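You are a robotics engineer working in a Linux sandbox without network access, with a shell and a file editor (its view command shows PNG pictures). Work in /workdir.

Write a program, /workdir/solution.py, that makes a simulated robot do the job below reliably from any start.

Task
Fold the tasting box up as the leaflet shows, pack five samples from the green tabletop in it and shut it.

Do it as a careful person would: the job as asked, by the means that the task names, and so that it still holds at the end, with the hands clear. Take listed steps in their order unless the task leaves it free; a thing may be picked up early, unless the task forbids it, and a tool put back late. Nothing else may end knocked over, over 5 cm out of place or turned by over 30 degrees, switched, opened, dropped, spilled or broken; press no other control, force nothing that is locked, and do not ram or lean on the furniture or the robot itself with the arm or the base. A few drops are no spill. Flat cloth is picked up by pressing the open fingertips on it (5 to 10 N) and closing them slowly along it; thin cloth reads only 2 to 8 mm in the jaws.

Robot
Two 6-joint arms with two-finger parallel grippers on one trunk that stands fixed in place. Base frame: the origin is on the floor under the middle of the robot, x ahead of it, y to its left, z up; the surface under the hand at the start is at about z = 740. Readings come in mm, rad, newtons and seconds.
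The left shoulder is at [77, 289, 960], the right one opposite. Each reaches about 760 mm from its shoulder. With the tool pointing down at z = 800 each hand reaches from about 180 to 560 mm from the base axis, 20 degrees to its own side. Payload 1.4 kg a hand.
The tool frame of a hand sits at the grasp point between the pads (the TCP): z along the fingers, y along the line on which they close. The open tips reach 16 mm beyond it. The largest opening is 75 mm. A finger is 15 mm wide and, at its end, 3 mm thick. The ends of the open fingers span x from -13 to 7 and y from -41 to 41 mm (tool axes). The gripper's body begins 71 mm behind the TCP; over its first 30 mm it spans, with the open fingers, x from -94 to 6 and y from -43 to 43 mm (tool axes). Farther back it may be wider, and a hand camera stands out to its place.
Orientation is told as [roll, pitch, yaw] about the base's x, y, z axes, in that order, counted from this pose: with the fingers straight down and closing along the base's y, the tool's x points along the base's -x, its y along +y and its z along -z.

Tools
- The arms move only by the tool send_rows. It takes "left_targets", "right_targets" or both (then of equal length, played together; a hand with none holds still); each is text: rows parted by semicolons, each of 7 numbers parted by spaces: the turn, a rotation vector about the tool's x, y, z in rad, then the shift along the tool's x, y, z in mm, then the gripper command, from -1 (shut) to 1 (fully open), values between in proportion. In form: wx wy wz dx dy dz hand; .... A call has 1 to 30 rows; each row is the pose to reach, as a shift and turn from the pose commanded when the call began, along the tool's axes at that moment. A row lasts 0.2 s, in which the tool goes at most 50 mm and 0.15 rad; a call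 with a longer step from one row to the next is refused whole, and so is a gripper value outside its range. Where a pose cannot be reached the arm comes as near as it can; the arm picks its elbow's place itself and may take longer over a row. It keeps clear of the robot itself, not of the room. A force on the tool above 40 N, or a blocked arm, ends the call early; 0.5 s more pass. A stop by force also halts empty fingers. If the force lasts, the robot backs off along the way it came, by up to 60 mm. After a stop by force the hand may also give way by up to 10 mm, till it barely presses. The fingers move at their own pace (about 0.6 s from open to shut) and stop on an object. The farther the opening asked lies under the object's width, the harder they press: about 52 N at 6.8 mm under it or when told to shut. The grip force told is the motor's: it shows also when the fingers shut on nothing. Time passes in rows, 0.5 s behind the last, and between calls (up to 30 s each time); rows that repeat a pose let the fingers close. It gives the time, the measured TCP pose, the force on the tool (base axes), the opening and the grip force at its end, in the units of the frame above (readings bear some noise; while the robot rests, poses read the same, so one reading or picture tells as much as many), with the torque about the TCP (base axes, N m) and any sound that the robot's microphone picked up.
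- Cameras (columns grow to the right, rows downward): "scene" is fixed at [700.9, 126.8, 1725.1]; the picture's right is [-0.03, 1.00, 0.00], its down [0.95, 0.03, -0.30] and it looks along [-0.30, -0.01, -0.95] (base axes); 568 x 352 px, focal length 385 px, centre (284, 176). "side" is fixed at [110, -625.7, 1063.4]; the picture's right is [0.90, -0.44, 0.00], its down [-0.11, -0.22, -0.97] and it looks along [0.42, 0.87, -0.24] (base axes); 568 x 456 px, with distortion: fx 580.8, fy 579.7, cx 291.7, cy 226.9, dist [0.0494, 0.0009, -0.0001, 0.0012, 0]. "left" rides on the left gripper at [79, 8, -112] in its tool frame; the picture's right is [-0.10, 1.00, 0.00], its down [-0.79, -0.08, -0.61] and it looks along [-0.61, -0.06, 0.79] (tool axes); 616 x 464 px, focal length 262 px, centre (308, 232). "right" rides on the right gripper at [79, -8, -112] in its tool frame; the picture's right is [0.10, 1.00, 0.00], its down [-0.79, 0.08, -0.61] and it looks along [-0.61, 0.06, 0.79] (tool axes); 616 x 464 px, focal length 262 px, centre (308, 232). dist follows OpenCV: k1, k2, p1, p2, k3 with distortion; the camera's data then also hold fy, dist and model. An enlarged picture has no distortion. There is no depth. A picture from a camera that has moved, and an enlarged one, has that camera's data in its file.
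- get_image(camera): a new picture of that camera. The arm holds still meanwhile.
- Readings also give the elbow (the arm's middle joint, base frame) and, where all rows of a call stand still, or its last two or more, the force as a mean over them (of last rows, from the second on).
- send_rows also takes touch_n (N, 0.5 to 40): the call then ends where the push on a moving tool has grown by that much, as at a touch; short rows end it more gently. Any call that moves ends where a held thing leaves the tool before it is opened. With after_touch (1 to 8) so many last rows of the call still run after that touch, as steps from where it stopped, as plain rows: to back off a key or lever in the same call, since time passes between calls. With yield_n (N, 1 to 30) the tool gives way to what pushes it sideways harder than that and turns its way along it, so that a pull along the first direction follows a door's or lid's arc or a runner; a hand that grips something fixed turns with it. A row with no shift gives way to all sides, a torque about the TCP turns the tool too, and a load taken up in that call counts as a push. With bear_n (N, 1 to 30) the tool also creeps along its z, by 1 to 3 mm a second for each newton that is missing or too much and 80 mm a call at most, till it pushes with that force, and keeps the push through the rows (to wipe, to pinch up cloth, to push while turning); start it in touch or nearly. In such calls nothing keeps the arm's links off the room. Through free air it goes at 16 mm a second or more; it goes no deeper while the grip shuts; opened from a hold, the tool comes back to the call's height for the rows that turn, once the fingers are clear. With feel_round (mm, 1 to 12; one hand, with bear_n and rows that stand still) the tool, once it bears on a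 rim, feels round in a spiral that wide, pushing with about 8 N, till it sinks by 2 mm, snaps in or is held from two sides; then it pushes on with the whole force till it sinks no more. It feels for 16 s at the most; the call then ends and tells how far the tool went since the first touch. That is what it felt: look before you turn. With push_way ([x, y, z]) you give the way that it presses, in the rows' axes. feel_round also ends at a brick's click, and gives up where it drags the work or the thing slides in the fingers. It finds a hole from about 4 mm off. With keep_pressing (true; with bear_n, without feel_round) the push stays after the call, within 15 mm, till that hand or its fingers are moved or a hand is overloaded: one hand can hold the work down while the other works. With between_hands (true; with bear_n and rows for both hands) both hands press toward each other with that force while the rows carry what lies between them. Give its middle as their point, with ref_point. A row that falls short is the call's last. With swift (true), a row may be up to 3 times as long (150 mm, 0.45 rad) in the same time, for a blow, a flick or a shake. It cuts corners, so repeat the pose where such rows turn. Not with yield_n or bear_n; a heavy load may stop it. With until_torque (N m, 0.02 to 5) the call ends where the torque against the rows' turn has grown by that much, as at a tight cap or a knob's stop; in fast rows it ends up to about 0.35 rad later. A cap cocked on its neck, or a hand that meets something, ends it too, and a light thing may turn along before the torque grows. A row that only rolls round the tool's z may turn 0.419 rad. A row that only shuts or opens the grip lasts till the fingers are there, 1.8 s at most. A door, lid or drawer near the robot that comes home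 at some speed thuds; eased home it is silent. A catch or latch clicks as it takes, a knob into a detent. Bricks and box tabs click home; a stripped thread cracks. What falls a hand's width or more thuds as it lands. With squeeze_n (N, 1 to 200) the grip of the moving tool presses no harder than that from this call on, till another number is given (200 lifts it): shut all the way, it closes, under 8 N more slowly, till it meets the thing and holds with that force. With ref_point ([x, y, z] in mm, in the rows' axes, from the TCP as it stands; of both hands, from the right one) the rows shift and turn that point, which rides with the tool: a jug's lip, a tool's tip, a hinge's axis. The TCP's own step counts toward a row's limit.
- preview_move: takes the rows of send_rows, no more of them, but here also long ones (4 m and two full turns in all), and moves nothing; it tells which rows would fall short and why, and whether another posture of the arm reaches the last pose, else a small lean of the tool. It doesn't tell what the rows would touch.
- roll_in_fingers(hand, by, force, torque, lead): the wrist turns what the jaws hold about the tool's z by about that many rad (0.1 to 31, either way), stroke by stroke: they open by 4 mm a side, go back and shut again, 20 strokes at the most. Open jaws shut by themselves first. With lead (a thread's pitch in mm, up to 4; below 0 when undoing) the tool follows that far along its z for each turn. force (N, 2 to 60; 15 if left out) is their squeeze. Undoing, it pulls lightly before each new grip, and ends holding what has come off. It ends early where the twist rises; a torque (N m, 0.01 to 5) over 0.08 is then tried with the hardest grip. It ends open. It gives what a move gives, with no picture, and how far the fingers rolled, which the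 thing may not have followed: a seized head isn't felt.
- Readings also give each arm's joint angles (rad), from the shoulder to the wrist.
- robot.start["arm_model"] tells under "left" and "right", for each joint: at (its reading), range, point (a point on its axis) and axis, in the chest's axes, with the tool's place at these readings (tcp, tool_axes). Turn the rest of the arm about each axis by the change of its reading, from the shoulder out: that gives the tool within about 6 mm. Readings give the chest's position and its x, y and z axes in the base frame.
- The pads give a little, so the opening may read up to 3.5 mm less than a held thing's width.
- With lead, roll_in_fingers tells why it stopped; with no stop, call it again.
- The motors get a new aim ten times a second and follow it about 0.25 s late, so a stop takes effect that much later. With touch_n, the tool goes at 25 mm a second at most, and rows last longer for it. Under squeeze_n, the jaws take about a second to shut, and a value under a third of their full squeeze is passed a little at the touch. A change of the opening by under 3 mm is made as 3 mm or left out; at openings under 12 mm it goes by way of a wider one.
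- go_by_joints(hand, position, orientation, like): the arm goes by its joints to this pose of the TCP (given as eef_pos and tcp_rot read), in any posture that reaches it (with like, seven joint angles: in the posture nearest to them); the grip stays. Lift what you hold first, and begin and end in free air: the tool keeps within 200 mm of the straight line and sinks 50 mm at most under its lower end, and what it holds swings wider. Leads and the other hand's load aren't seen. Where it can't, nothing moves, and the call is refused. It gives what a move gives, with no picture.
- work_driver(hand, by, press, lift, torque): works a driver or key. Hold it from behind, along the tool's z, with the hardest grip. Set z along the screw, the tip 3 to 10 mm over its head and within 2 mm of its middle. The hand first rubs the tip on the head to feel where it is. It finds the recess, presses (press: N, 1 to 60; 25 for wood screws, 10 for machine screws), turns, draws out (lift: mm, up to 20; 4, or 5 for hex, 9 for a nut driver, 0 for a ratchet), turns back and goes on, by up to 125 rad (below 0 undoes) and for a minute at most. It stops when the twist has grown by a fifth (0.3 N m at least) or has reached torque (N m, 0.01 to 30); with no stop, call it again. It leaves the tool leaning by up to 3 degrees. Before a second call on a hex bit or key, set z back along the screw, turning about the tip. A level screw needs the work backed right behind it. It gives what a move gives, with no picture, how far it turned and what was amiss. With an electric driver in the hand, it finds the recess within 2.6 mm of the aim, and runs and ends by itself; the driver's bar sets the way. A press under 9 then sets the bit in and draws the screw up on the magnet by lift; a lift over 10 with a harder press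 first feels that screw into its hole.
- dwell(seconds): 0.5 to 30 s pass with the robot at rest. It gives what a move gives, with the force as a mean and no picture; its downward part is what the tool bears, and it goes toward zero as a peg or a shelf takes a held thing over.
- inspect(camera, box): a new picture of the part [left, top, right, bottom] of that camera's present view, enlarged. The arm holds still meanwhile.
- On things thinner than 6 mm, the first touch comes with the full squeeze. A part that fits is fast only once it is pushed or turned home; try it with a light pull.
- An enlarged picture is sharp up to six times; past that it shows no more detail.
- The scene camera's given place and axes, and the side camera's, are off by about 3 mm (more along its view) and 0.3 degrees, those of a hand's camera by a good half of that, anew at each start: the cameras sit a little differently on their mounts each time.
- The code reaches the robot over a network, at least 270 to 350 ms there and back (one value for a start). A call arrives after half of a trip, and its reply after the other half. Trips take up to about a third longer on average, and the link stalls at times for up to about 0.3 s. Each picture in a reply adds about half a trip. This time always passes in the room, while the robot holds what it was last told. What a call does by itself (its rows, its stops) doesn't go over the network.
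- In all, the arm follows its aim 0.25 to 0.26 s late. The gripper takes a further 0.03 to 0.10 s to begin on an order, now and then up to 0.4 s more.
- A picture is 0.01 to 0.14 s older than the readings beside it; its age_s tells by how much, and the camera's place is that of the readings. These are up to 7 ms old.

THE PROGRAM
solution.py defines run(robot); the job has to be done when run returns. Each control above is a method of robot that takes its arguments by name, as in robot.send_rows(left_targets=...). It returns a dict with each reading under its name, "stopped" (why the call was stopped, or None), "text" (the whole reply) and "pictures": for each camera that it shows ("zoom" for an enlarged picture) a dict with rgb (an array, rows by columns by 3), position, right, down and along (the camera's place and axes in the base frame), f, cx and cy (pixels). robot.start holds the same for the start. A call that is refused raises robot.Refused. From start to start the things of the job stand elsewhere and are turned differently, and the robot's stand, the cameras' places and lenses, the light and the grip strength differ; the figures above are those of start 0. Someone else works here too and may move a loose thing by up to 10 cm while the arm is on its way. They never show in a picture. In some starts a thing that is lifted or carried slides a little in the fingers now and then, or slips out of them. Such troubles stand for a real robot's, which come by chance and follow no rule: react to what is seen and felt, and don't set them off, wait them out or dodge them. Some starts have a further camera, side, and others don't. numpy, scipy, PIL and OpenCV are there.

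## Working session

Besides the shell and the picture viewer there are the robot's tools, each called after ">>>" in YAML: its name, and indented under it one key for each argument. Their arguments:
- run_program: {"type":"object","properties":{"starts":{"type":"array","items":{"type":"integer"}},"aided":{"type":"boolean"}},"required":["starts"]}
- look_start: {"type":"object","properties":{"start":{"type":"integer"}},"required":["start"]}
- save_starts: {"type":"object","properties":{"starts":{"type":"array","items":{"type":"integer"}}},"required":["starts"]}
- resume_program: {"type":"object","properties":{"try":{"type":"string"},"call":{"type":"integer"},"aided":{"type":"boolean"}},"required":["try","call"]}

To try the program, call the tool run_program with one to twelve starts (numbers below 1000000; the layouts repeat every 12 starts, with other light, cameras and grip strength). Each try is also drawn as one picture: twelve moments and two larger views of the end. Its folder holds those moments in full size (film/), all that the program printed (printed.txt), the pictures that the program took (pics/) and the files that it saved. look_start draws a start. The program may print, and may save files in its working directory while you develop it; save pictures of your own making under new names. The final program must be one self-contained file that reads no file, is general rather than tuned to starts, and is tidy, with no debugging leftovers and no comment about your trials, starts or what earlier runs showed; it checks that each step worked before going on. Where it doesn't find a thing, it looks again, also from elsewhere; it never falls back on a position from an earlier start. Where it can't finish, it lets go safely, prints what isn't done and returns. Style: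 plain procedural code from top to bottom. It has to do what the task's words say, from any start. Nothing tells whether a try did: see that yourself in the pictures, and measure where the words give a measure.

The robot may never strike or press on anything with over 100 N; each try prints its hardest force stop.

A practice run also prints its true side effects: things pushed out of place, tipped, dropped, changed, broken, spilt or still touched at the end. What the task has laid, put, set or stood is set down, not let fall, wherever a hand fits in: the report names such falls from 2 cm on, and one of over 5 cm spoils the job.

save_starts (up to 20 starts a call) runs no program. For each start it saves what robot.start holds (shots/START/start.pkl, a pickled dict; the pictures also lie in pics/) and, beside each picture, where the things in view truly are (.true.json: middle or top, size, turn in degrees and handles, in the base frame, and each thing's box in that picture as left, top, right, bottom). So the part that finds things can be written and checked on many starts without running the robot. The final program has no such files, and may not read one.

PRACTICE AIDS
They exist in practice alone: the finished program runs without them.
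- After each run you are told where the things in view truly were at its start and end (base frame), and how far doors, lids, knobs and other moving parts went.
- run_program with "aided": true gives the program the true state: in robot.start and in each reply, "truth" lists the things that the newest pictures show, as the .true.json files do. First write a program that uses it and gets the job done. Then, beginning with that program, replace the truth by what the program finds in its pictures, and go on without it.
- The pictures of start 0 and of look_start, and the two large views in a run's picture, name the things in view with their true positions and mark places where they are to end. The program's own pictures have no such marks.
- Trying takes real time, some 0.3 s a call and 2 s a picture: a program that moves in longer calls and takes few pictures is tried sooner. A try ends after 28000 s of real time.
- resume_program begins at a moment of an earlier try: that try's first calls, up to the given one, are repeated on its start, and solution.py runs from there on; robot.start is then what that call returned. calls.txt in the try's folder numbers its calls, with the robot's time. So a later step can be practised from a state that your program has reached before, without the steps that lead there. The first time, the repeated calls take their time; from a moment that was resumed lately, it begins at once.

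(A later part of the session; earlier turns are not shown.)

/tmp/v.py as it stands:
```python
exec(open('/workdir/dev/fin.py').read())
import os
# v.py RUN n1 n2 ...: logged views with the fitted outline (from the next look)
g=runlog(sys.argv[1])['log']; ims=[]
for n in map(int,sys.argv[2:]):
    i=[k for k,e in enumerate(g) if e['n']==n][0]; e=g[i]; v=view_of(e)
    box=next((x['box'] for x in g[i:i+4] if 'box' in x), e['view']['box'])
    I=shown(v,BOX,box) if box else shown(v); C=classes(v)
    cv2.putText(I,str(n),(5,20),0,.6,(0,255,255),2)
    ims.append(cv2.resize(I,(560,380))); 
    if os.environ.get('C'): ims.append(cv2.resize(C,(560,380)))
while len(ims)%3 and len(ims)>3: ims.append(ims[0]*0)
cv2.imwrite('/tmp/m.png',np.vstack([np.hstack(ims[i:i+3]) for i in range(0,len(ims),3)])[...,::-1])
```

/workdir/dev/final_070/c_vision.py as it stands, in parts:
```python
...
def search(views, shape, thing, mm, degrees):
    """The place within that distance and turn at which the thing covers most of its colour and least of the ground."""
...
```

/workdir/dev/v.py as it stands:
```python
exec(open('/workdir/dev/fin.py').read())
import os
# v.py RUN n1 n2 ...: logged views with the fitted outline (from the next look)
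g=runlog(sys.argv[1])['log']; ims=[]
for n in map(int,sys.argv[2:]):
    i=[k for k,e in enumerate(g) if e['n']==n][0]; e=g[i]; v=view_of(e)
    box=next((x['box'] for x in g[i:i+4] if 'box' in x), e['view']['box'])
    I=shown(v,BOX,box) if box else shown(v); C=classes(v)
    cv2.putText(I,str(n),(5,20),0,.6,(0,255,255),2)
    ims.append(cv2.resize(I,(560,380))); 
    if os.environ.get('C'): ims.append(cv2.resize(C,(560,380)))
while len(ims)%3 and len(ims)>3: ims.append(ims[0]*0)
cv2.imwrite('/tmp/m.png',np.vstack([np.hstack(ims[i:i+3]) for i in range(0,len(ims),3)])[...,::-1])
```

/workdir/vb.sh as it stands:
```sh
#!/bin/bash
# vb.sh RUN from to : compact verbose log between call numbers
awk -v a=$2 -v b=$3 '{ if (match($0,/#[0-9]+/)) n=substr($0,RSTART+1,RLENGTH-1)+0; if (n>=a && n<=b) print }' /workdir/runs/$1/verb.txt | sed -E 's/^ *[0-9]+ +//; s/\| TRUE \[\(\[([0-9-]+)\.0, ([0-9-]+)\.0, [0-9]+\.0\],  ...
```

```bash
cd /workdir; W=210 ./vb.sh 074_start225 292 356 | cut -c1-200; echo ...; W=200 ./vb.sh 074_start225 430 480
```

```text
#294 look l r moved 1: front=90 top=83 inner=97 ns=90 nfe=90 nbe=88 fs=90 ffe=90 fbe=80 x=395 y=63 yaw=3 
==== #294 raise_back_wall
#295 come_to_rest l[-99 422 193] e[-3 1 -2] F[-5 -4 -3] w74.6 N0 r[-145 -542 194] e[-6 -4 -1] F[6 -4 1] w74.8 N0 
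samples [[570, -232, -1], [328, -152, -3], [616, -241, 4], [429, -178, 18], [500, -178, -8]]
#297 bring_tray l[-99 422 193] e[-3 1 -2] F[-5 -4 -3] w74.6 N0 
#298 come_to_rest r[-43 -70 76] e[-1 3 2] F[0 0 4] w35.8 N0 
#300 look r moved 1: front=90 top=83 inner=97 back=-3 lid=3 ns=90 nfe=90 nbe=88 fs=90 ffe=90 fbe=84 x=394 y=63 yaw=3 
#301 settle r[-42 -70 76] e[0 3 2] F[2 1 4] w35.8 N0 
#302 settle r[-44 -72 73] e[-2 1 -1] F[2 3 2] w35.8 N0 
#303 pinch r[-43 -73 15] e[-1 0 1] F[0 -1 4] w8.5 N59 
place front=90 top=83 inner=97 back=-3 lid=3 ns=90 nfe=90 nbe=88 fs=90 ffe=90 fbe=84 x=420 y=120 yaw=55 room 111
#305 look_at_tray r[-40 -78 16] e[2 -5 2] F[-11 -4 3] w8.5 N59 
#306 look moved 6: front=90 top=83 inner=97 lid=2 ns=90 nfe=90 nbe=88 fs=90 ffe=90 fbe=84 x=426 y=118 yaw=56 tip=37 
#307 look_at_tray l[127 269 7] e[-1 2 0] F[0 1 3] w61.6 N0 r[-43 -74 13] e[2 -5 2] F[-11 -2 2] w8.5 N59 
#309 look l moved 1: front=90 top=83 inner=97 lid=-2 ns=90 nfe=90 nbe=88 fs=90 ffe=90 fbe=82 x=425 y=119 yaw=56 tip=39 
#310 settle l[127 268 -2] e[-1 1 1] F[0 0 4] w61.6 N0 
#311 pinch l[120 226 -3] e[0 0 -1] F[-2 1 1] w2 N59 
#313 raise_back l[123 56 153] e[3 -1 3] F[-18 4 0] w2.3 N60 r[-44 -69 14] e[0 0 3] F[9 -3 4] w8.6 N59 
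#316 look_at_tray l[215 317 194] e[-1 -6 -1] F[-5 -6 -4] w75 N0 r[-43 -72 15] e[1 -2 4] F[5 4 0] w8.5 N59 
#317 look moved 1: front=90 top=83 inner=97 back=47 lid=-5 ns=90 nfe=90 nbe=88 fs=90 ffe=90 fbe=82 x=425 y=120 yaw=55 
==== #317 fold_wings_and_flap
#318 look_at_tray r[-46 -74 14] e[0 -4 3] F[-7 -3 4] w8.5 N59 
#319 look moved 4: front=90 top=83 inner=97 back=47 lid=-5 ns=90 nfe=90 nbe=88 fs=90 ffe=90 fbe=82 fw=-1 x=427 y=117 yaw=55 tip=13 
#320 look_at_tray l[129 216 127] e[1 0 -6] F[-1 2 3] w62 N0 r[-43 -72 13] e[0 -4 3] F[-7 -5 4] w8.5 N59 
#322 look l moved 0: front=90 top=83 inner=97 back=48 lid=-5 ns=90 nfe=90 nbe=88 fs=90 ffe=90 fbe=82 fw=-1 x=427 y=118 yaw=55 tip=12 
#323 settle l[131 214 129] e[3 -1 -5] F[-2 0 0] w62 N0 
#324 settle l[127 215 136] e[-1 0 2] F[0 2 -2] w62 N0 
#325 pinch l[116 184 107] e[-4 0 1] F[0 2 2] w2 N59 
#326 fold_panel l[70 180 119] e[2 4 4] F[4 1 3] w2.2 N60 
#329 look_at_tray l[209 331 195] e[0 1 0] F[-5 -4 -3] w74.8 N0 r[-39 -69 16] e[5 -1 5] F[6 4 0] w8.5 N59 
#330 look moved 6: front=90 top=83 inner=97 back=43 lid=-5 ns=90 nfe=90 nbe=88 fs=90 ffe=90 fbe=82 fw=90 x=425 y=123 yaw=56 
#331 look_at_tray r[-50 -76 14] e[0 -5 3] F[-11 -4 3] w8.5 N59 
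#332 look moved 7: front=90 top=83 inner=97 back=47 lid=-5 ns=90 nfe=90 nbe=88 fs=90 ffe=90 fbe=82 fw=90 x=427 y=116 yaw=55 tip=29 
#334 look_at_tray l[-127 195 153] e[0 -4 1] F[3 -5 3] w61.8 N0 r[-41 -71 11] e[2 -4 3] F[-9 -3 2] w8.5 N59 
#336 look l moved 2: front=90 top=83 inner=97 back=47 lid=-5 ns=90 nfe=90 nbe=88 nw=4 fs=90 ffe=90 fbe=82 fw=90 x=427 y=118 yaw=55 tip=30 
#337 settle l[-125 213 135] e[1 -2 1] F[3 -4 4] w61.8 N0 
#338 pinch l[-121 181 107] e[1 -3 1] F[-2 2 2] w2 N59 
#339 fold_panel l[-67 178 113] e[-2 2 -2] F[4 -4 3] w2.3 N59 
#342 look_at_tray l[218 335 193] e[4 7 -2] F[0 1 3] w74.5 N0 r[-43 -69 15] e[2 -1 5] F[6 3 0] w8.5 N59 
#343 look moved 4: front=90 top=83 inner=97 back=38 lid=-5 ns=90 nfe=90 nbe=88 nw=81 fs=90 ffe=90 fbe=82 fw=90 x=424 y=121 yaw=56 
place front=90 top=83 inner=97 back=38 lid=-5 ns=90 nfe=90 nbe=88 nw=81 fs=90 ffe=90 fbe=82 fw=90 x=420 y=80 yaw=0 room 113
#344 look_at_tray r[-39 -73 15] e[8 -1 6] F[1 -1 7] w8.5 N59 
#345 look moved 7: front=90 top=83 inner=97 back=42 lid=-5 flap=-3 ns=90 nfe=90 nbe=88 nw=82 fs=90 ffe=90 fbe=82 fw=91 x=425 y=75 yaw=-0 
#346 look_at_tray l[39 271 151] e[-1 0 -1] F[0 0 2] w61.5 N0 r[-44 -67 15] e[8 0 6] F[1 -2 7] w8.5 N60 
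#348 look l moved 0: front=90 top=83 inner=97 back=42 lid=-5 flap=-6 ns=90 nfe=90 nbe=88 nw=82 fs=90 ffe=90 fbe=82 fw=91 x=425 y=75 yaw=-0 
#349 settle l[40 277 148] e[0 4 -1] F[-7 -7 0] w61.5 N0 
#350 settle l[39 272 150] e[-1 -1 0] F[6 7 0] w61.5 N0 
#351 pinch l[52 232 128] e[0 -7 -1] F[6 7 0] w2.3 N59 
#352 fold_panel l[54 203 130] e[2 -16 -1] F[-8 4 1] w6.1 N59 
#354 look_at_tray l[-143 403 191] e[6 -1 -4] F[3 4 1] w74.3 N0 r[-44 -66 15] e[7 1 6] F[0 -2 7] w8.5 N59 
#355 look moved 2: front=90 top=83 inner=97 back=38 lid=-5 flap=50 ns=90 nfe=90 nbe=87 nw=89 fs=90 ffe=90 fbe=82 fw=91 x=425 y=77 yaw=-1 
#356 checkpoint r[-44 -71 75] e[6 -1 -3] F[-1 0 -2] w35.5 N0 
==== #356 pack_samples
...
#430 settle r[-62 2 42] e[0 0 1] F[-7 -8 0] w24.9 N21 
#431 holds_sample r[-62 3 14] e[0 1 1] F[2 0 3] w24.9 N21 
#432 pack_one r[-49 4 92] e[5 2 0] F[-1 1 -3] w30.5 N0 
==== #432 shut_lid
#433 come_to_rest l[4 272 25] e[1 2 28] F[-7 0 12] w63.8 N0 r[1 -105 59] e[1 0 -1] F[0 0 4] w0 N45 
#436 look l r moved 0: front=90 top=83 inner=97 back=16 lid=-4 flap=51 ns=90 nfe=90 nbe=90 nw=92 fs=90 ffe=90 fbe=84 fw=92 x=427 y=80 yaw=-1 
#437 settle l[4 259 22] e[1 59 14] F[-4 25 13] w64.5 N1 r[1 -90 24] e[1 2 -1] F[-4 -2 4] w0 N45 
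#438 send_rows STOP stopped in row 3 (left hand): FORCE
#439 let_go r[-1 -122 110] e[6 0 0] F[-2 1 -3] w22 N0 
#440 let_go l[-2 292 105] e[4 3 -5] F[0 -1 -2] w75 N0 
#441 look moved 1: front=90 top=83 inner=97 back=10 lid=8 flap=48 ns=90 nfe=90 nbe=90 nw=91 fs=90 ffe=90 fbe=84 fw=92 x=427 y=80 yaw=-1 
#443 regain l[-5 291 129] e[0 2 -1] F[0 -1 -3] w75 N0 r[-3 -104 58] e[-3 1 -2] F[1 -1 2] w0 N45 
#445 come_to_rest l[0 273 -24] e[-3 -1 4] F[-7 -6 5] w64.1 N0 
#448 look l r moved 1: front=90 top=83 inner=97 back=2 lid=-2 flap=46 ns=90 nfe=90 nbe=90 nw=89 fs=90 ffe=90 fbe=84 fw=92 x=427 y=80 yaw=-1 
#449 settle l[-2 249 -22] e[-5 43 -11] F[0 19 -2] w65.4 N8 r[-2 -87 24] e[-2 5 -1] F[-5 -3 3] w0 N45 
#450 settle l[0 244 -22] e[-3 38 -11] F[-5 28 -2] w68 N26 
#451 send_rows STOP stopped in row 3 (left hand): FORCE
#452 let_go r[-3 -119 110] e[4 1 0] F[0 1 -4] w22 N0 
#453 let_go l[-5 276 109] e[4 2 -1] F[-1 0 -2] w74.7 N0 
#454 look moved 1: front=90 top=83 inner=97 back=4 lid=2 flap=46 ns=90 nfe=90 nbe=90 nw=90 fs=90 ffe=90 fbe=84 fw=92 x=427 y=79 yaw=-1 
#456 regain l[-10 277 132] e[-1 2 2] F[-1 -1 -2] w74.7 N0 r[-7 -104 58] e[-7 1 -2] F[2 -1 3] w0 N46 
#458 come_to_rest l[4 277 25] e[1 7 86] F[-7 6 27] w62.1 N0 
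#461 look l r moved 1: front=90 top=83 inner=97 lid=-3 flap=33 ns=90 nfe=90 nbe=91 nw=88 fs=90 ffe=90 fbe=85 fw=93 x=427 y=80 yaw=-1 
#462 settle l[20 221 28] e[17 14 57] F[0 14 15] w62.9 N0 r[-1 -103 17] e[-1 -11 -8] F[-6 -7 4] w0 N45 
#463 settle l[19 217 21] e[16 11 50] F[-5 20 32] w61.9 N0 
#464 send_rows STOP stopped in row 2 (left hand): FORCE
#465 let_go r[-2 -134 113] e[2 5 3] F[-1 1 -3] w22 N0 
#466 let_go l[12 255 105] e[2 -4 -5] F[4 5 -2] w75 N0 
#468 look moved 14: front=90 top=83 inner=97 back=7 lid=2 flap=23 ns=90 nfe=90 nbe=91 nw=89 fs=90 ffe=90 fbe=85 fw=93 x=416 y=89 yaw=-4 
#470 come_to_rest l[1 276 -28] e[-2 5 24] F[-5 2 9] w64.4 N2 r[-1 -102 61] e[-1 3 1] F[1 -1 4] w0 N45 
#473 look l r moved 18: front=90 top=83 inner=97 back=2 lid=-2 flap=22 ns=90 nfe=90 nbe=91 nw=89 fs=90 ffe=90 fbe=85 fw=94 x=433 y=97 yaw=-0 
#474 let_go r[-29 -145 107] e[4 -1 -3] F[-1 1 -4] w22 N0 
#475 let_go l[-1 306 41] e[2 5 1] F[7 6 -2] w75 N0 
#476 look moved 1: front=90 top=83 inner=97 back=-1 lid=-5 flap=23 ns=90 nfe=90 nbe=91 nw=84 fs=90 ffe=90 fbe=85 fw=94 x=433 y=98 yaw=-0 
STUCK shutting the lid
#477 let_go r[-38 -175 141] e[4 0 -1] F[5 2 0] w44 N0 
#478 let_go l[-2 304 41] e[0 4 1] F[5 5 -2] w75 N0 
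```

View /workdir/runs/074_start225/film.png

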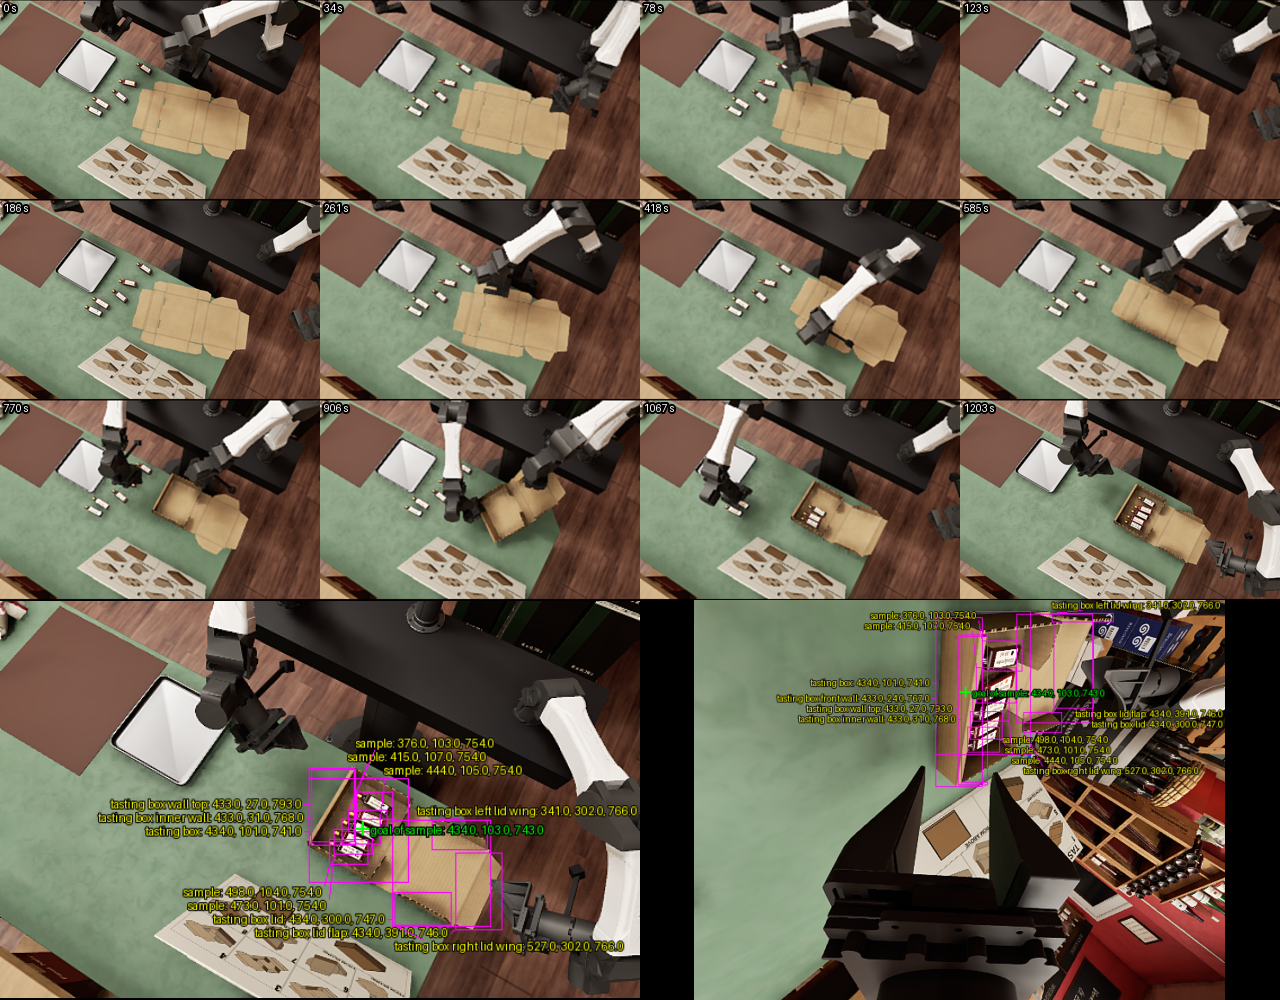

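```bash
cd /workdir; grep -E "look " runs/074_start225/verb.txt | awk '{n=substr($2,2)+0} n>355 && n<437' | sed -E 's/front=90 top=83 inner=97//; s/ns=90 nfe=90//' | cut -c1-150; echo; for s in 224 226 227 228 229; do grep -E "raise_back l" runs/074_start$s/verb.txt | cut -c1-150;  awk '/==== .*fold_wings/{print p} {p=$0}' runs/074_start$s/verb.txt | cut -c1-120; done; python3 dev/v.py 074_start225 309 317 322 330 348 355; sed -n '/^def scan/,/^def /p' dev/final/c_vision.py
```

```text
 967 #358 look moved 3:  back=27 lid=-5 flap=54  nbe=88 nw=95 fs=90 ffe=90 fbe=82 fw=91 x=427 y=80 yaw=-2 
 974 #361 look moved 0:  back=27 lid=-5 flap=54  nbe=88 nw=95 fs=90 ffe=90 fbe=82 fw=91 x=427 y=80 yaw=-1 
1002 #374 look moved 0:  back=27 lid=-5 flap=54  nbe=88 nw=95 fs=90 ffe=90 fbe=82 fw=91 x=427 y=80 yaw=-2 
1031 #388 look moved 0:  back=27 lid=-5 flap=53  nbe=89 nw=95 fs=90 ffe=90 fbe=82 fw=91 x=427 y=80 yaw=-2 
1062 #403 look moved 0:  back=27 lid=-5 flap=54  nbe=89 nw=95 fs=90 ffe=90 fbe=82 fw=91 x=427 y=80 yaw=-2 
1094 #419 look moved 0:  back=27 lid=-5 flap=54  nbe=89 nw=95 fs=90 ffe=90 fbe=82 fw=91 x=427 y=80 yaw=-2 
1127 #436 look l r moved 0:  back=16 lid=-4 flap=51  nbe=90 nw=92 fs=90 ffe=90 fbe=84 fw=92 x=427 y=80 yaw=-1 

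 802   #296 raise_back l[122  55 155] e[ 3 -2  5] F[-18   5   0] w2.2 N55 r[-42 -69  12] e[ 0 -2  3] F[ 8 -3  5] w8.6 N55 
 818 #300 look moved 1: front=90 top=83 inner=97 back=44 lid=-4 ns=90 nfe=90 nbe=89 fs=90 ffe=90 fbe=82 x=427 y=116 yaw=
 718   #268 raise_back l[124  54 153] e[ 4 -3  3] F[-18   5   0] w2.4 N57 r[-43 -69  17] e[1 1 5] F[ 7 -4  4] w8.8 N57 
 734 #272 look moved 1: front=90 top=83 inner=97 back=46 lid=-5 ns=90 nfe=90 nbe=86 fs=90 ffe=90 fbe=83 x=440 y=119 yaw=
 734   #268 raise_back l[123  54 157] e[ 3 -4  7] F[-18   4   0] w2.3 N56 r[-43 -69  13] e[-1 -1  3] F[ 9 -3  4] w8.6 N56 
 750 #272 look moved 1: front=90 top=83 inner=97 back=46 lid=-2 ns=90 nfe=90 nbe=80 fs=90 ffe=90 fbe=84 x=425 y=117 yaw=
 657   #240 raise_back l[126  55 150] e[ 6 -2  0] F[-18   5   0] w2.4 N52 r[-45 -69  15] e[ 0 -1  5] F[ 8 -3  5] w8.8 N52 
 673 #244 look moved 3: front=90 top=83 inner=97 back=46 lid=-1 ns=90 nfe=90 nbe=80 fs=90 ffe=90 fbe=82 x=420 y=121 yaw=
 765   #298 raise_back l[124  56 154] e[ 4 -2  4] F[-19   2  -1] w2.5 N52 r[-41 -68  15] e[0 2 3] F[ 8 -2  4] w8.8 N52 
 781 #302 look moved 1: front=90 top=83 inner=97 back=45 lid=-2 ns=90 nfe=90 nbe=80 fs=90 ffe=90 fbe=83 x=423 y=118 yaw=
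def scan(views, box, name):
    """The angle of this crease (for the front wall, of its three creases) at which the box fits the pictures best."""
    def card(view):
        if name not in ('back', 'lid'):
            return view.card
        typical = np.average(view.brightness, weights=view.card + 1e-6)  # the robot's dark foot has the card's hue
        return 1.15 * view.card * ramp(view.brightness / typical, 0.3, 0.45) - 0.15 * view.clear

    evidence = [cv2.resize(card(view) - view.green - view.wood, None, fx=0.5, fy=0.5, interpolation=cv2.INTER_AREA)
                for view in views]

    def score(angles):
        masks = [silhouette(view, BOX, {**box, **angles}, 0.5) for view in views]
        covered = sum((e[:len(m), :m.shape[1]] * m).sum() for e, m in zip(evidence, masks))
        return covered - abs(angles[name] - box.get(name, 0)) / 2

    shapes = [shape for shape in FRONT_SHAPES if (shape['inner'] > 30) == (box['inner'] > 30)]
    return max(shapes if name == 'front' else [{name: angle} for angle in range(0, 101, 5)], key=score)
```

View /tmp/m.png

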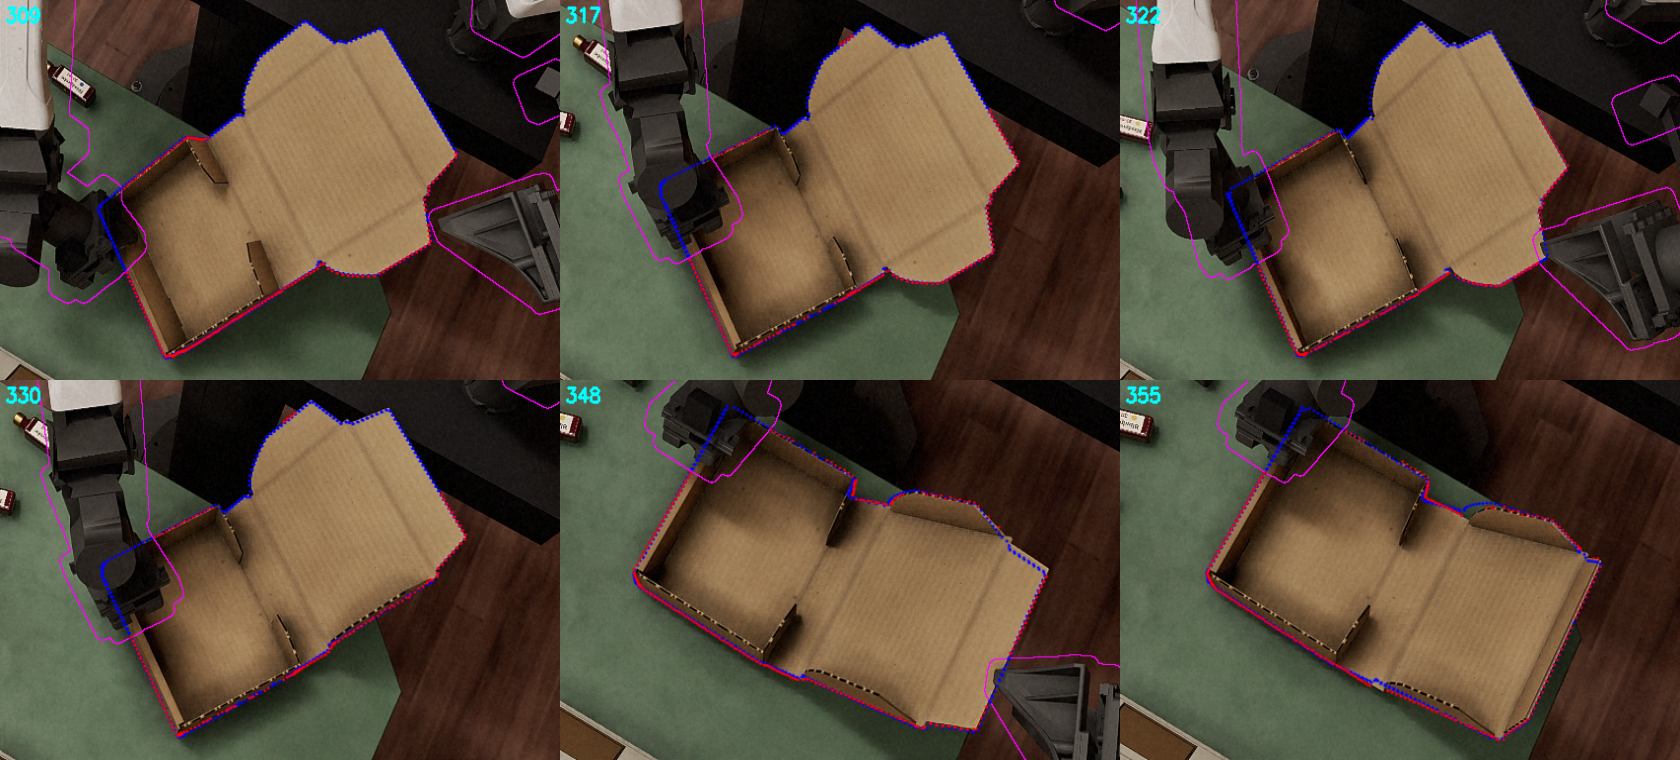

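```bash
cd /workdir; for d in runs/074_* runs/070_start21[2-8] runs/070_start22[0-2]; do python3 - $d <<'EOF'
import re,sys
L=open(sys.argv[1]+'/verb.txt').read().split('\n'); st='';out={}
for l in L:
    m=re.search(r'==== #\d+ (\w+)',l)
    if m: st=m.group(1)
    if ' look ' in l and 'back=' in l and st:
        b=re.search(r' back=(-?\d+)',l); d=re.search(r' lid=(-?\d+)',l); out.setdefault(st,[]).append('%s/%s'%(b.group(1),d.group(1) if d else 0))
fp=[re.search(r'e\[[^]]*\] F\[[^]]*\] w[\d.]+',l).group(0) for l in L if ' fold_panel l' in l]
print(sys.argv[1][-3:], 'wings', *out.get('fold_wings_and_flap',[])[-7:], '| pack', out['pack_samples'][0], out['pack_samples'][-1], '| lid', out['shut_lid'][0], '|', re.sub(' +',' ',fp[-1]))
EOF
done; python3 dev/v.py 074_start225 347 358 419 434 435 436
```

```text
224 wings 40/-4 43/-4 46/-4 40/-4 42/-4 40/-4 38/-4 | pack 39/-4 39/-4 | lid 37/-3 | e[ 3 4 12] F[-7 7 2] w2.2
225 wings 43/-5 47/-5 47/-5 38/-5 42/-5 42/-5 38/-5 | pack 27/-5 27/-5 | lid 16/-4 | e[ 2 -16 -1] F[-8 4 1] w6.1
226 wings 42/-5 42/-5 43/-5 40/-5 42/-5 44/-5 44/-5 | pack 43/-5 42/-5 | lid 41/-5 | e[ 1 -2 4] F[-8 7 1] w2.0
227 wings 43/-2 43/-2 46/-2 42/-2 40/-2 42/-2 40/-2 | pack 39/-2 39/-2 | lid 37/-2 | e[0 3 3] F[-6 6 1] w2.0
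228 wings 42/-1 43/-1 43/-1 43/-1 42/-1 44/-1 45/-1 | pack 41/-1 40/-1 | lid 38/-1 | e[ 0 0 -1] F[-6 6 0] w2.0
229 wings 43/-2 42/-2 44/-2 43/-2 42/-2 43/-2 43/-2 | pack 41/-2 41/-2 | lid 40/-1 | e[ 1 -1 3] F[-7 6 1] w2.0
230 wings 39/-2 41/-2 39/-2 38/-2 39/-2 39/-2 39/-2 | pack 39/-2 38/-2 | lid 37/-1 | e[ 2 -3 1] F[-7 5 1] w2.2
231 wings 39/0 37/0 38/0 39/0 39/0 39/0 38/0 | pack 38/0 38/0 | lid 37/1 | e[-1 1 -3] F[-6 5 1] w2.0
232 wings 42/-3 42/-3 44/-3 43/-3 43/-3 44/-3 42/-3 | pack 42/-3 41/-3 | lid 40/-3 | e[ 0 2 -1] F[-6 6 1] w2.1
233 wings 42/5 39/11 39/12 39/13 39/13 42/9 40/11 | pack 38/13 37/15 | lid 39/13 | e[ 1 2 -1] F[-6 7 1] w2.0
234 wings 40/1 38/1 40/1 40/1 41/1 43/1 43/1 | pack 38/1 38/1 | lid 38/1 | e[ 1 -1 1] F[-6 6 1] w2.1
235 wings 42/-1 41/-1 43/-1 40/-1 39/-1 40/-1 38/-1 | pack 38/-1 38/-1 | lid 37/0 | e[2 4 2] F[-6 7 2] w2.1
212 wings 45/-4 43/-4 44/-4 45/-4 38/-4 38/-4 39/-4 | pack 38/-4 37/-4 | lid 38/-5 | e[ 2 -1 2] F[-7 6 1] w2.2
213 wings 40/-4 43/-4 44/-4 39/-4 40/-4 40/-4 38/-4 | pack 38/-4 38/-4 | lid 38/-4 | e[ 4 -1 7] F[-8 6 2] w1.9
214 wings 42/-1 41/-1 42/-1 43/-1 42/-1 43/-1 43/-1 | pack 41/-1 41/-1 | lid 40/-1 | e[ 2 -1 3] F[-8 7 1] w1.9
215 wings 42/-2 41/-2 41/-2 39/-2 40/-2 41/-2 42/-2 | pack 40/-2 41/-2 | lid 38/1 | e[ 2 -2 1] F[-6 6 0] w2.1
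216 wings 42/-1 41/-1 41/-1 40/-1 40/-1 42/-1 42/-1 | pack 39/-1 39/-1 | lid 39/-1 | e[ 1 -2 2] F[-7 7 2] w2.1
217 wings 40/1 38/1 40/1 40/1 39/1 41/1 40/1 | pack 38/1 38/1 | lid 38/-1 | e[2 0 2] F[-8 6 1] w2.1
218 wings 42/-1 41/-1 41/-1 40/-1 41/-1 42/-1 41/-1 | pack 40/-1 40/-1 | lid 38/-1 | e[ 0 1 -2] F[-6 5 2] w2.2
220 wings 40/1 40/1 41/1 42/1 42/1 42/1 40/1 | pack 39/1 39/1 | lid 37/0 | e[ 1 1 -1] F[-6 5 0] w2.2
221 wings 43/-1 41/-1 41/-1 42/-1 42/-1 42/-1 42/-1 | pack 39/-1 39/-1 | lid 39/0 | e[0 2 0] F[-7 6 1] w2.1
222 wings 43/-5 45/-5 45/-5 41/-5 42/-5 44/-5 44/-5 | pack 43/-5 42/-5 | lid 41/-4 | e[ 0 -2 3] F[-6 7 0] w2.1
```

View /tmp/m.png

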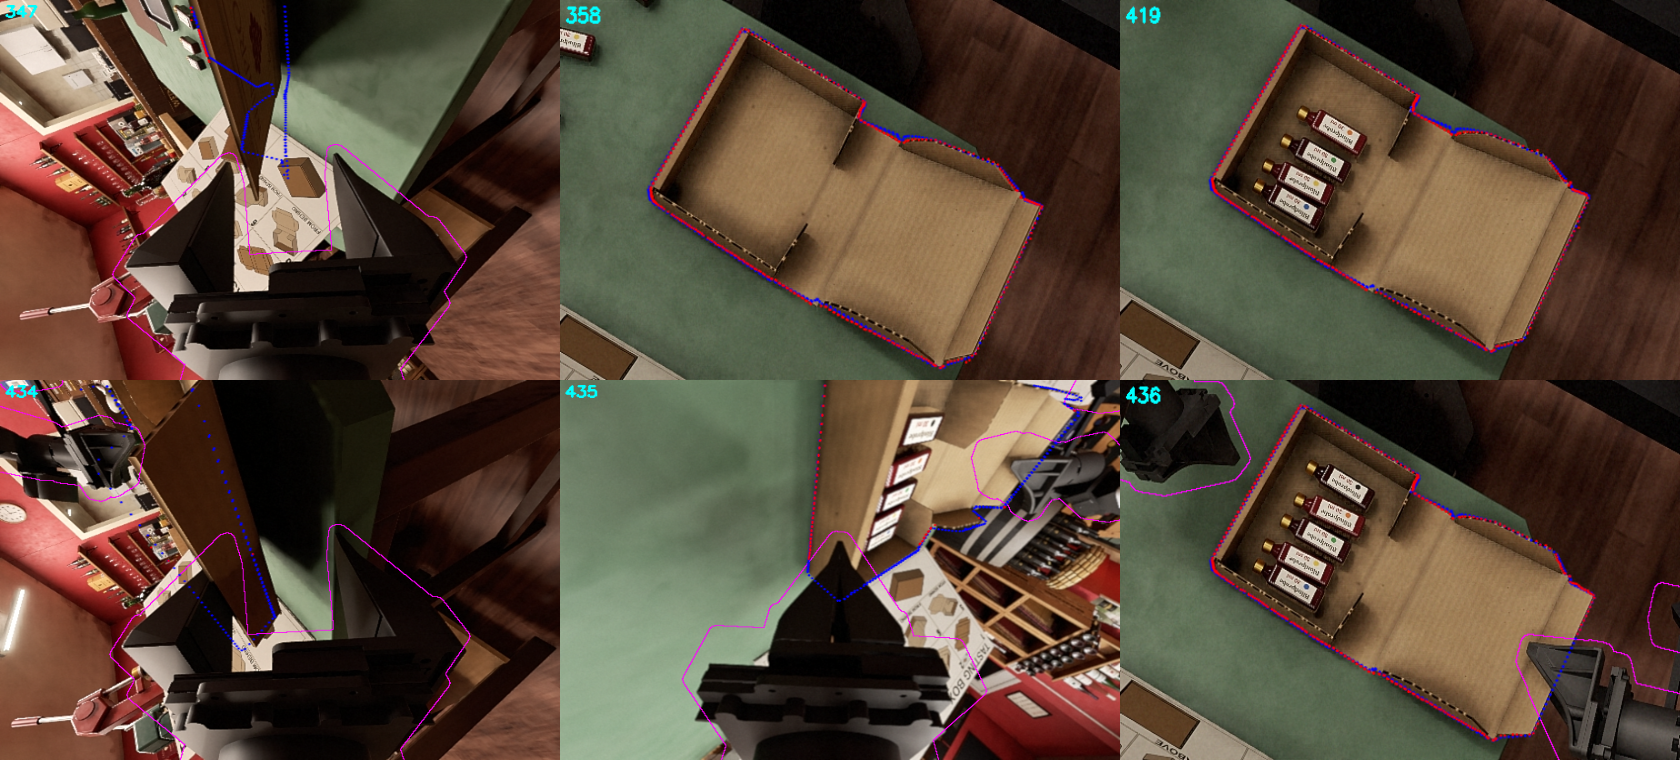

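```bash
cd /workdir && wc -l dev/final/*.py && cat dev/final/i_run.py
```

```text
  182 dev/final/a_kin.py
   97 dev/final/b_box.py
  214 dev/final/c_vision.py
  238 dev/final/d_motion.py
  271 dev/final/e_look.py
  552 dev/final/f_fold.py
  182 dev/final/g_lid.py
  489 dev/final/h_pack.py
   46 dev/final/i_run.py
 2271 total
# ---------------------------------------------------------------- the job

def get_ready():
    """Finds the blank, the table and the samples, and learns how each arm's readings are off."""
    S.box, S.set, S.doubt, S.packed = find_blank(), {}, (), []
    survey(S.overview)
    for hand in SIGN:
        for _ in range(3):
            fits, before = calibrate(hand), S.box
            S.box = find_blank()
            if fits and is_near(before, 3, 1):
                break
        else:
            raise Stuck(f'the {hand} arm could not be calibrated')
    find_samples(5)


STEPS = [('finding the things', get_ready), ('raising the sides', raise_sides),
         ('turning the ears in', turn_ears_in), ('folding the front wall', fold_front),
         ('raising the back wall', raise_back_wall), ('folding the wings and the flap', fold_wings_and_flap),
         ('packing the samples', pack_samples), ('shutting the lid', shut_lid)]


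def do(step):
    """Each step begins from whatever state it finds, so one that was halted is simply taken up again."""
    for _ in range(2):
        try:
            return step()
        except Halted as why:
            print(f'{why}; taking the step up again')
            let_go()
    step()


def run(robot):
    begin(robot)
    note_lenses(robot.start['pictures'])
    for done, (_, step) in enumerate(STEPS):
        try:
            do(step)
        except (Stuck, robot.Refused) as why:
            let_go()
            print(f'Stopped ({why}). Not done: ' + ', '.join(name for name, _ in STEPS[done:]))
            return
    print(f'The box is folded and shut, but {S.lost} of the samples could not be found.' if S.lost
          else 'The box is folded, packed and shut.')
```

```bash
cd /workdir && cat dev/final/g_lid.py
```

```text
# ---------------------------------------------------------------- steps 6 and 7: back wall, wings, tuck flap
# The right hand holds the tray by its front wall and turns and tips it, so that the left hand gets at the lid.

def pointing(point, along, backs):
    """A tool at this point, its fingers pointing `along` and their broad backs turned toward `backs`."""
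    z = np.array(along) / np.linalg.norm(along)
    y = np.cross(backs, z) / np.linalg.norm(np.cross(backs, z))
    return pose(np.c_[np.cross(y, z), y, z], point)


TRAY_GRIP = tool((-42, -73, 14), 0, (-33, 0), frame=np.eye(4))
PINCHES = {'far wing': pointing((120, 243, 0), (-0.2, -1, 0), X), 'near wing': pointing((-121, 243, 0), (0.1, -1, 0), -X),
           'flap': pointing((45, 297, 0), (0.3, -1, 0), X)}
STAND_OFF = shift(0, 0, -42)
TRUNK_X = 165
PACKING_PLACE = (420, 80, 0)


def pinch_on(name, box, **angles):
    return panel_frames({**box, **angles})[name] @ PINCHES[name]


def box_top():
    return placed(BOX, S.box, BOX.rim)[:, 2].max() - TABLE


def hold_tray():
    """The right hand pinches the doubled front wall from above."""
    travel(R, shift(0, 0, 60) @ frame_of(S.box) @ TRAY_GRIP, 75, 36)
    if look(R) > 15:
        raise Halted('the box has moved')
    glide(R, shift(0, 0, 60) @ frame_of(S.box) @ TRAY_GRIP)
    settle(R)
    glide(R, frame_of(S.box) @ TRAY_GRIP, 10)
    wait(R, 1)
    pinch(R)
    S.grip = TRAY_GRIP


def tip_tray(degrees):
    for S.box['tip'] in np.linspace(S.box['tip'], degrees, 2 + int(abs(degrees - S.box['tip']) / 8))[1:].tolist():
        glide(R, frame_of(S.box) @ S.grip, 10, 0.06)


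def release_tray():
    tip_tray(0)
    S.grip = None
    wait(R, 2)
    wait(R, 3, 36)
    rise(R, 78, 20)


def look_at_tray(*hands, unsure=()):
    """Checks that the tray is still held, and notes how it lies in the fingers."""
    play()
    if not holds_card(R):
        S.grip, S.box['tip'] = None, 0
        raise Halted('the tray has slipped out of the fingers')
    look(*hands, unsure=unsure)
    if S.grip is None:
        raise Halted('the tray had to be put down')
    S.grip = inv(frame_of(S.box)) @ S.arm[R].aim


def in_reach(poses, spare=0):
    return all(reachable(hand, T, 0.02 + spare / 100) for hand in poses for T in poses[hand])


def bring_tray(handiest, tip, poses):
    """Takes the tray to a place at which, tipped, it lets each hand take its poses(box), and tips it."""
    def suits(box, spare):
        tipped = {**box, 'tip': tip}
        return in_reach({R: [frame_of(b) @ TRAY_GRIP for b in (box, tipped)]}, spare) and in_reach(poses(tipped), spare)

    for _ in range(3):
        if S.grip is None:
            park(L, box_top() + 25)
            play()
            hold_tray()
        tip_tray(0)
        goal = S.box if suits(S.box, 2) else best_place(suits, handiest)
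        level = next(box for box in ({**goal, 'yaw': goal['yaw'] - less} for less in range(0, 180, 5))
                     if placed(BOX, box, BOX.rim)[:, 0].min() > TRUNK_X)
        for box in (S.box, route(level), level, {**level, 'tip': tip}, {**goal, 'tip': tip}):
            glide(R, shift(0, 0, 3) @ frame_of(box) @ S.grip, 10, 0.055)
        S.box = {**goal, 'tip': tip}
        glide(R, frame_of(S.box) @ S.grip, rows=2)
        look_at_tray()
        if suits({**S.box, 'tip': 0}, -1):
            return
    raise Halted('the tray did not get to its place')


def take_panel(name):
    """The left hand comes up to the panel from its free end and pinches it; to the near wing it crosses the lowered lid."""
    tip, ready = S.box['tip'], pinch_on(name, S.box) @ STAND_OFF
    if name == 'near wing':
        ready = shift(25 * panel_frames(S.box)['lid'][:3, 2]) @ ready
        tip_tray(max(0, tip - 17))
        together()
    travel(L, ready, box_top() + 20, 62)
    together()
    tip_tray(tip)
    look_at_tray(L)
    glide(L, pinch_on(name, S.box) @ STAND_OFF, 15)
    settle(L)
    glide(L, pinch_on(name, S.box), 12)
    wait(L, 1)
    pinch(L)


def leave_panel(width):
    wait(L, 1)
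    wait(L, 3, width)
    glide(L, S.arm[L].aim @ STAND_OFF, 15)
    wait(L, 1)
    together()
    tip_tray(0)
    together()
    park(L, box_top() + 25)
    look_at_tray(unsure=S.doubt)


def raise_back():
    """The left hand holds the lid up by a wing while the tray is let down, and then bends the back wall upright."""
    def poses(box):
        raised = [pinch_on('far wing', box, tip=0, back=back, lid=lid) for back, lid in ((54, 0), (104, -10))]
        return {L: raised + [pinch_on('far wing', box) @ STAND_OFF]}

    def bend(tip, back, lid, force):
        S.box.update(tip=tip, back=back, lid=lid)
        frame, left, right = panel_frames(S.box)['lid'], pinch_on('far wing', S.box), frame_of(S.box) @ S.grip
        hinge, push = apply(frame, LID_V * Y), force * frame[:3, 2]
        glide(L, left, 50, 0.15, wrench(left, push, hinge), rows=5)
        glide(R, right, 50, 0.15, wrench(right, -push, hinge) + np.r_[-6 * Z * (tip == 0 < force), 0, 0, 0], rows=5)
        together()

    S.doubt, bent = ('back', 'lid'), S.box['back'] + S.box['lid']
    tip = max(0, 40 - bent)
    bring_tray((420, 120, 55), tip, poses)
    take_panel('far wing')
    for stage in ((30, 12, 0, 1.3), (20, 26, 0, 2), (10, 40, 0, 2.6), (0, 54, 0, 3.2), (0, 70, 0, 5), (0, 82, 0, 6),
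                  (0, 94, -4, 7), (0, 104, -10, 8)):
        if stage[1] > bent:
            bend(*stage)
    dwell(6)
    for stage in ((0, 75, 5, 0), (0, 55, 5, 0), (10, 41, 2, 0)):
        bend(*stage)
    leave_panel(62)


def raise_back_wall():
    for hand in SIGN:
        park(hand)
    find_samples(5)
    persist('raising the back wall', lambda: S.box['back'] > 30, raise_back)


def fold_panel(name, top, rest, seconds, slope, handiest):
    """Pinches a wing or the flap and turns it about its crease to `top`, from where it springs back to `rest`."""
    def poses(box):
        turned = [pinch_on(name, box, **{name: angle}) for angle in (S.box[name], rest, top / 2, top)]
        return {L: turned + [T @ STAND_OFF for T in turned[:2]]}

    S.doubt = (name,)
    bring_tray(handiest, np.clip(slope - S.box['back'] - S.box['lid'], 0, 40), poses)
    take_panel(name)
    for angle in np.linspace(S.box[name], top, 13)[1:]:
        glide(L, pinch_on(name, S.box, **{name: angle}), rad=0.12)
    wait(L, 3)
    dwell(seconds)
    S.set[name] = holds_card(L)
    for S.box[name] in np.linspace(top, rest, 6)[1:].tolist():
        glide(L, pinch_on(name, S.box), rad=0.14)
    leave_panel(30)


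def fold_wings_and_flap():
    for name, least, *how in (('far wing', 76, 155, 88, 8, 56, (425, 115, 60)), ('near wing', 76, 155, 88, 8, 70, (425, 115, 60)),
                              ('flap', 35, 102, 49, 0.5, 0, PACKING_PLACE)):
        persist(f'folding the {name}', lambda: S.set.get(name) and S.box[name] > least, lambda: fold_panel(name, *how))
    release_tray()
```

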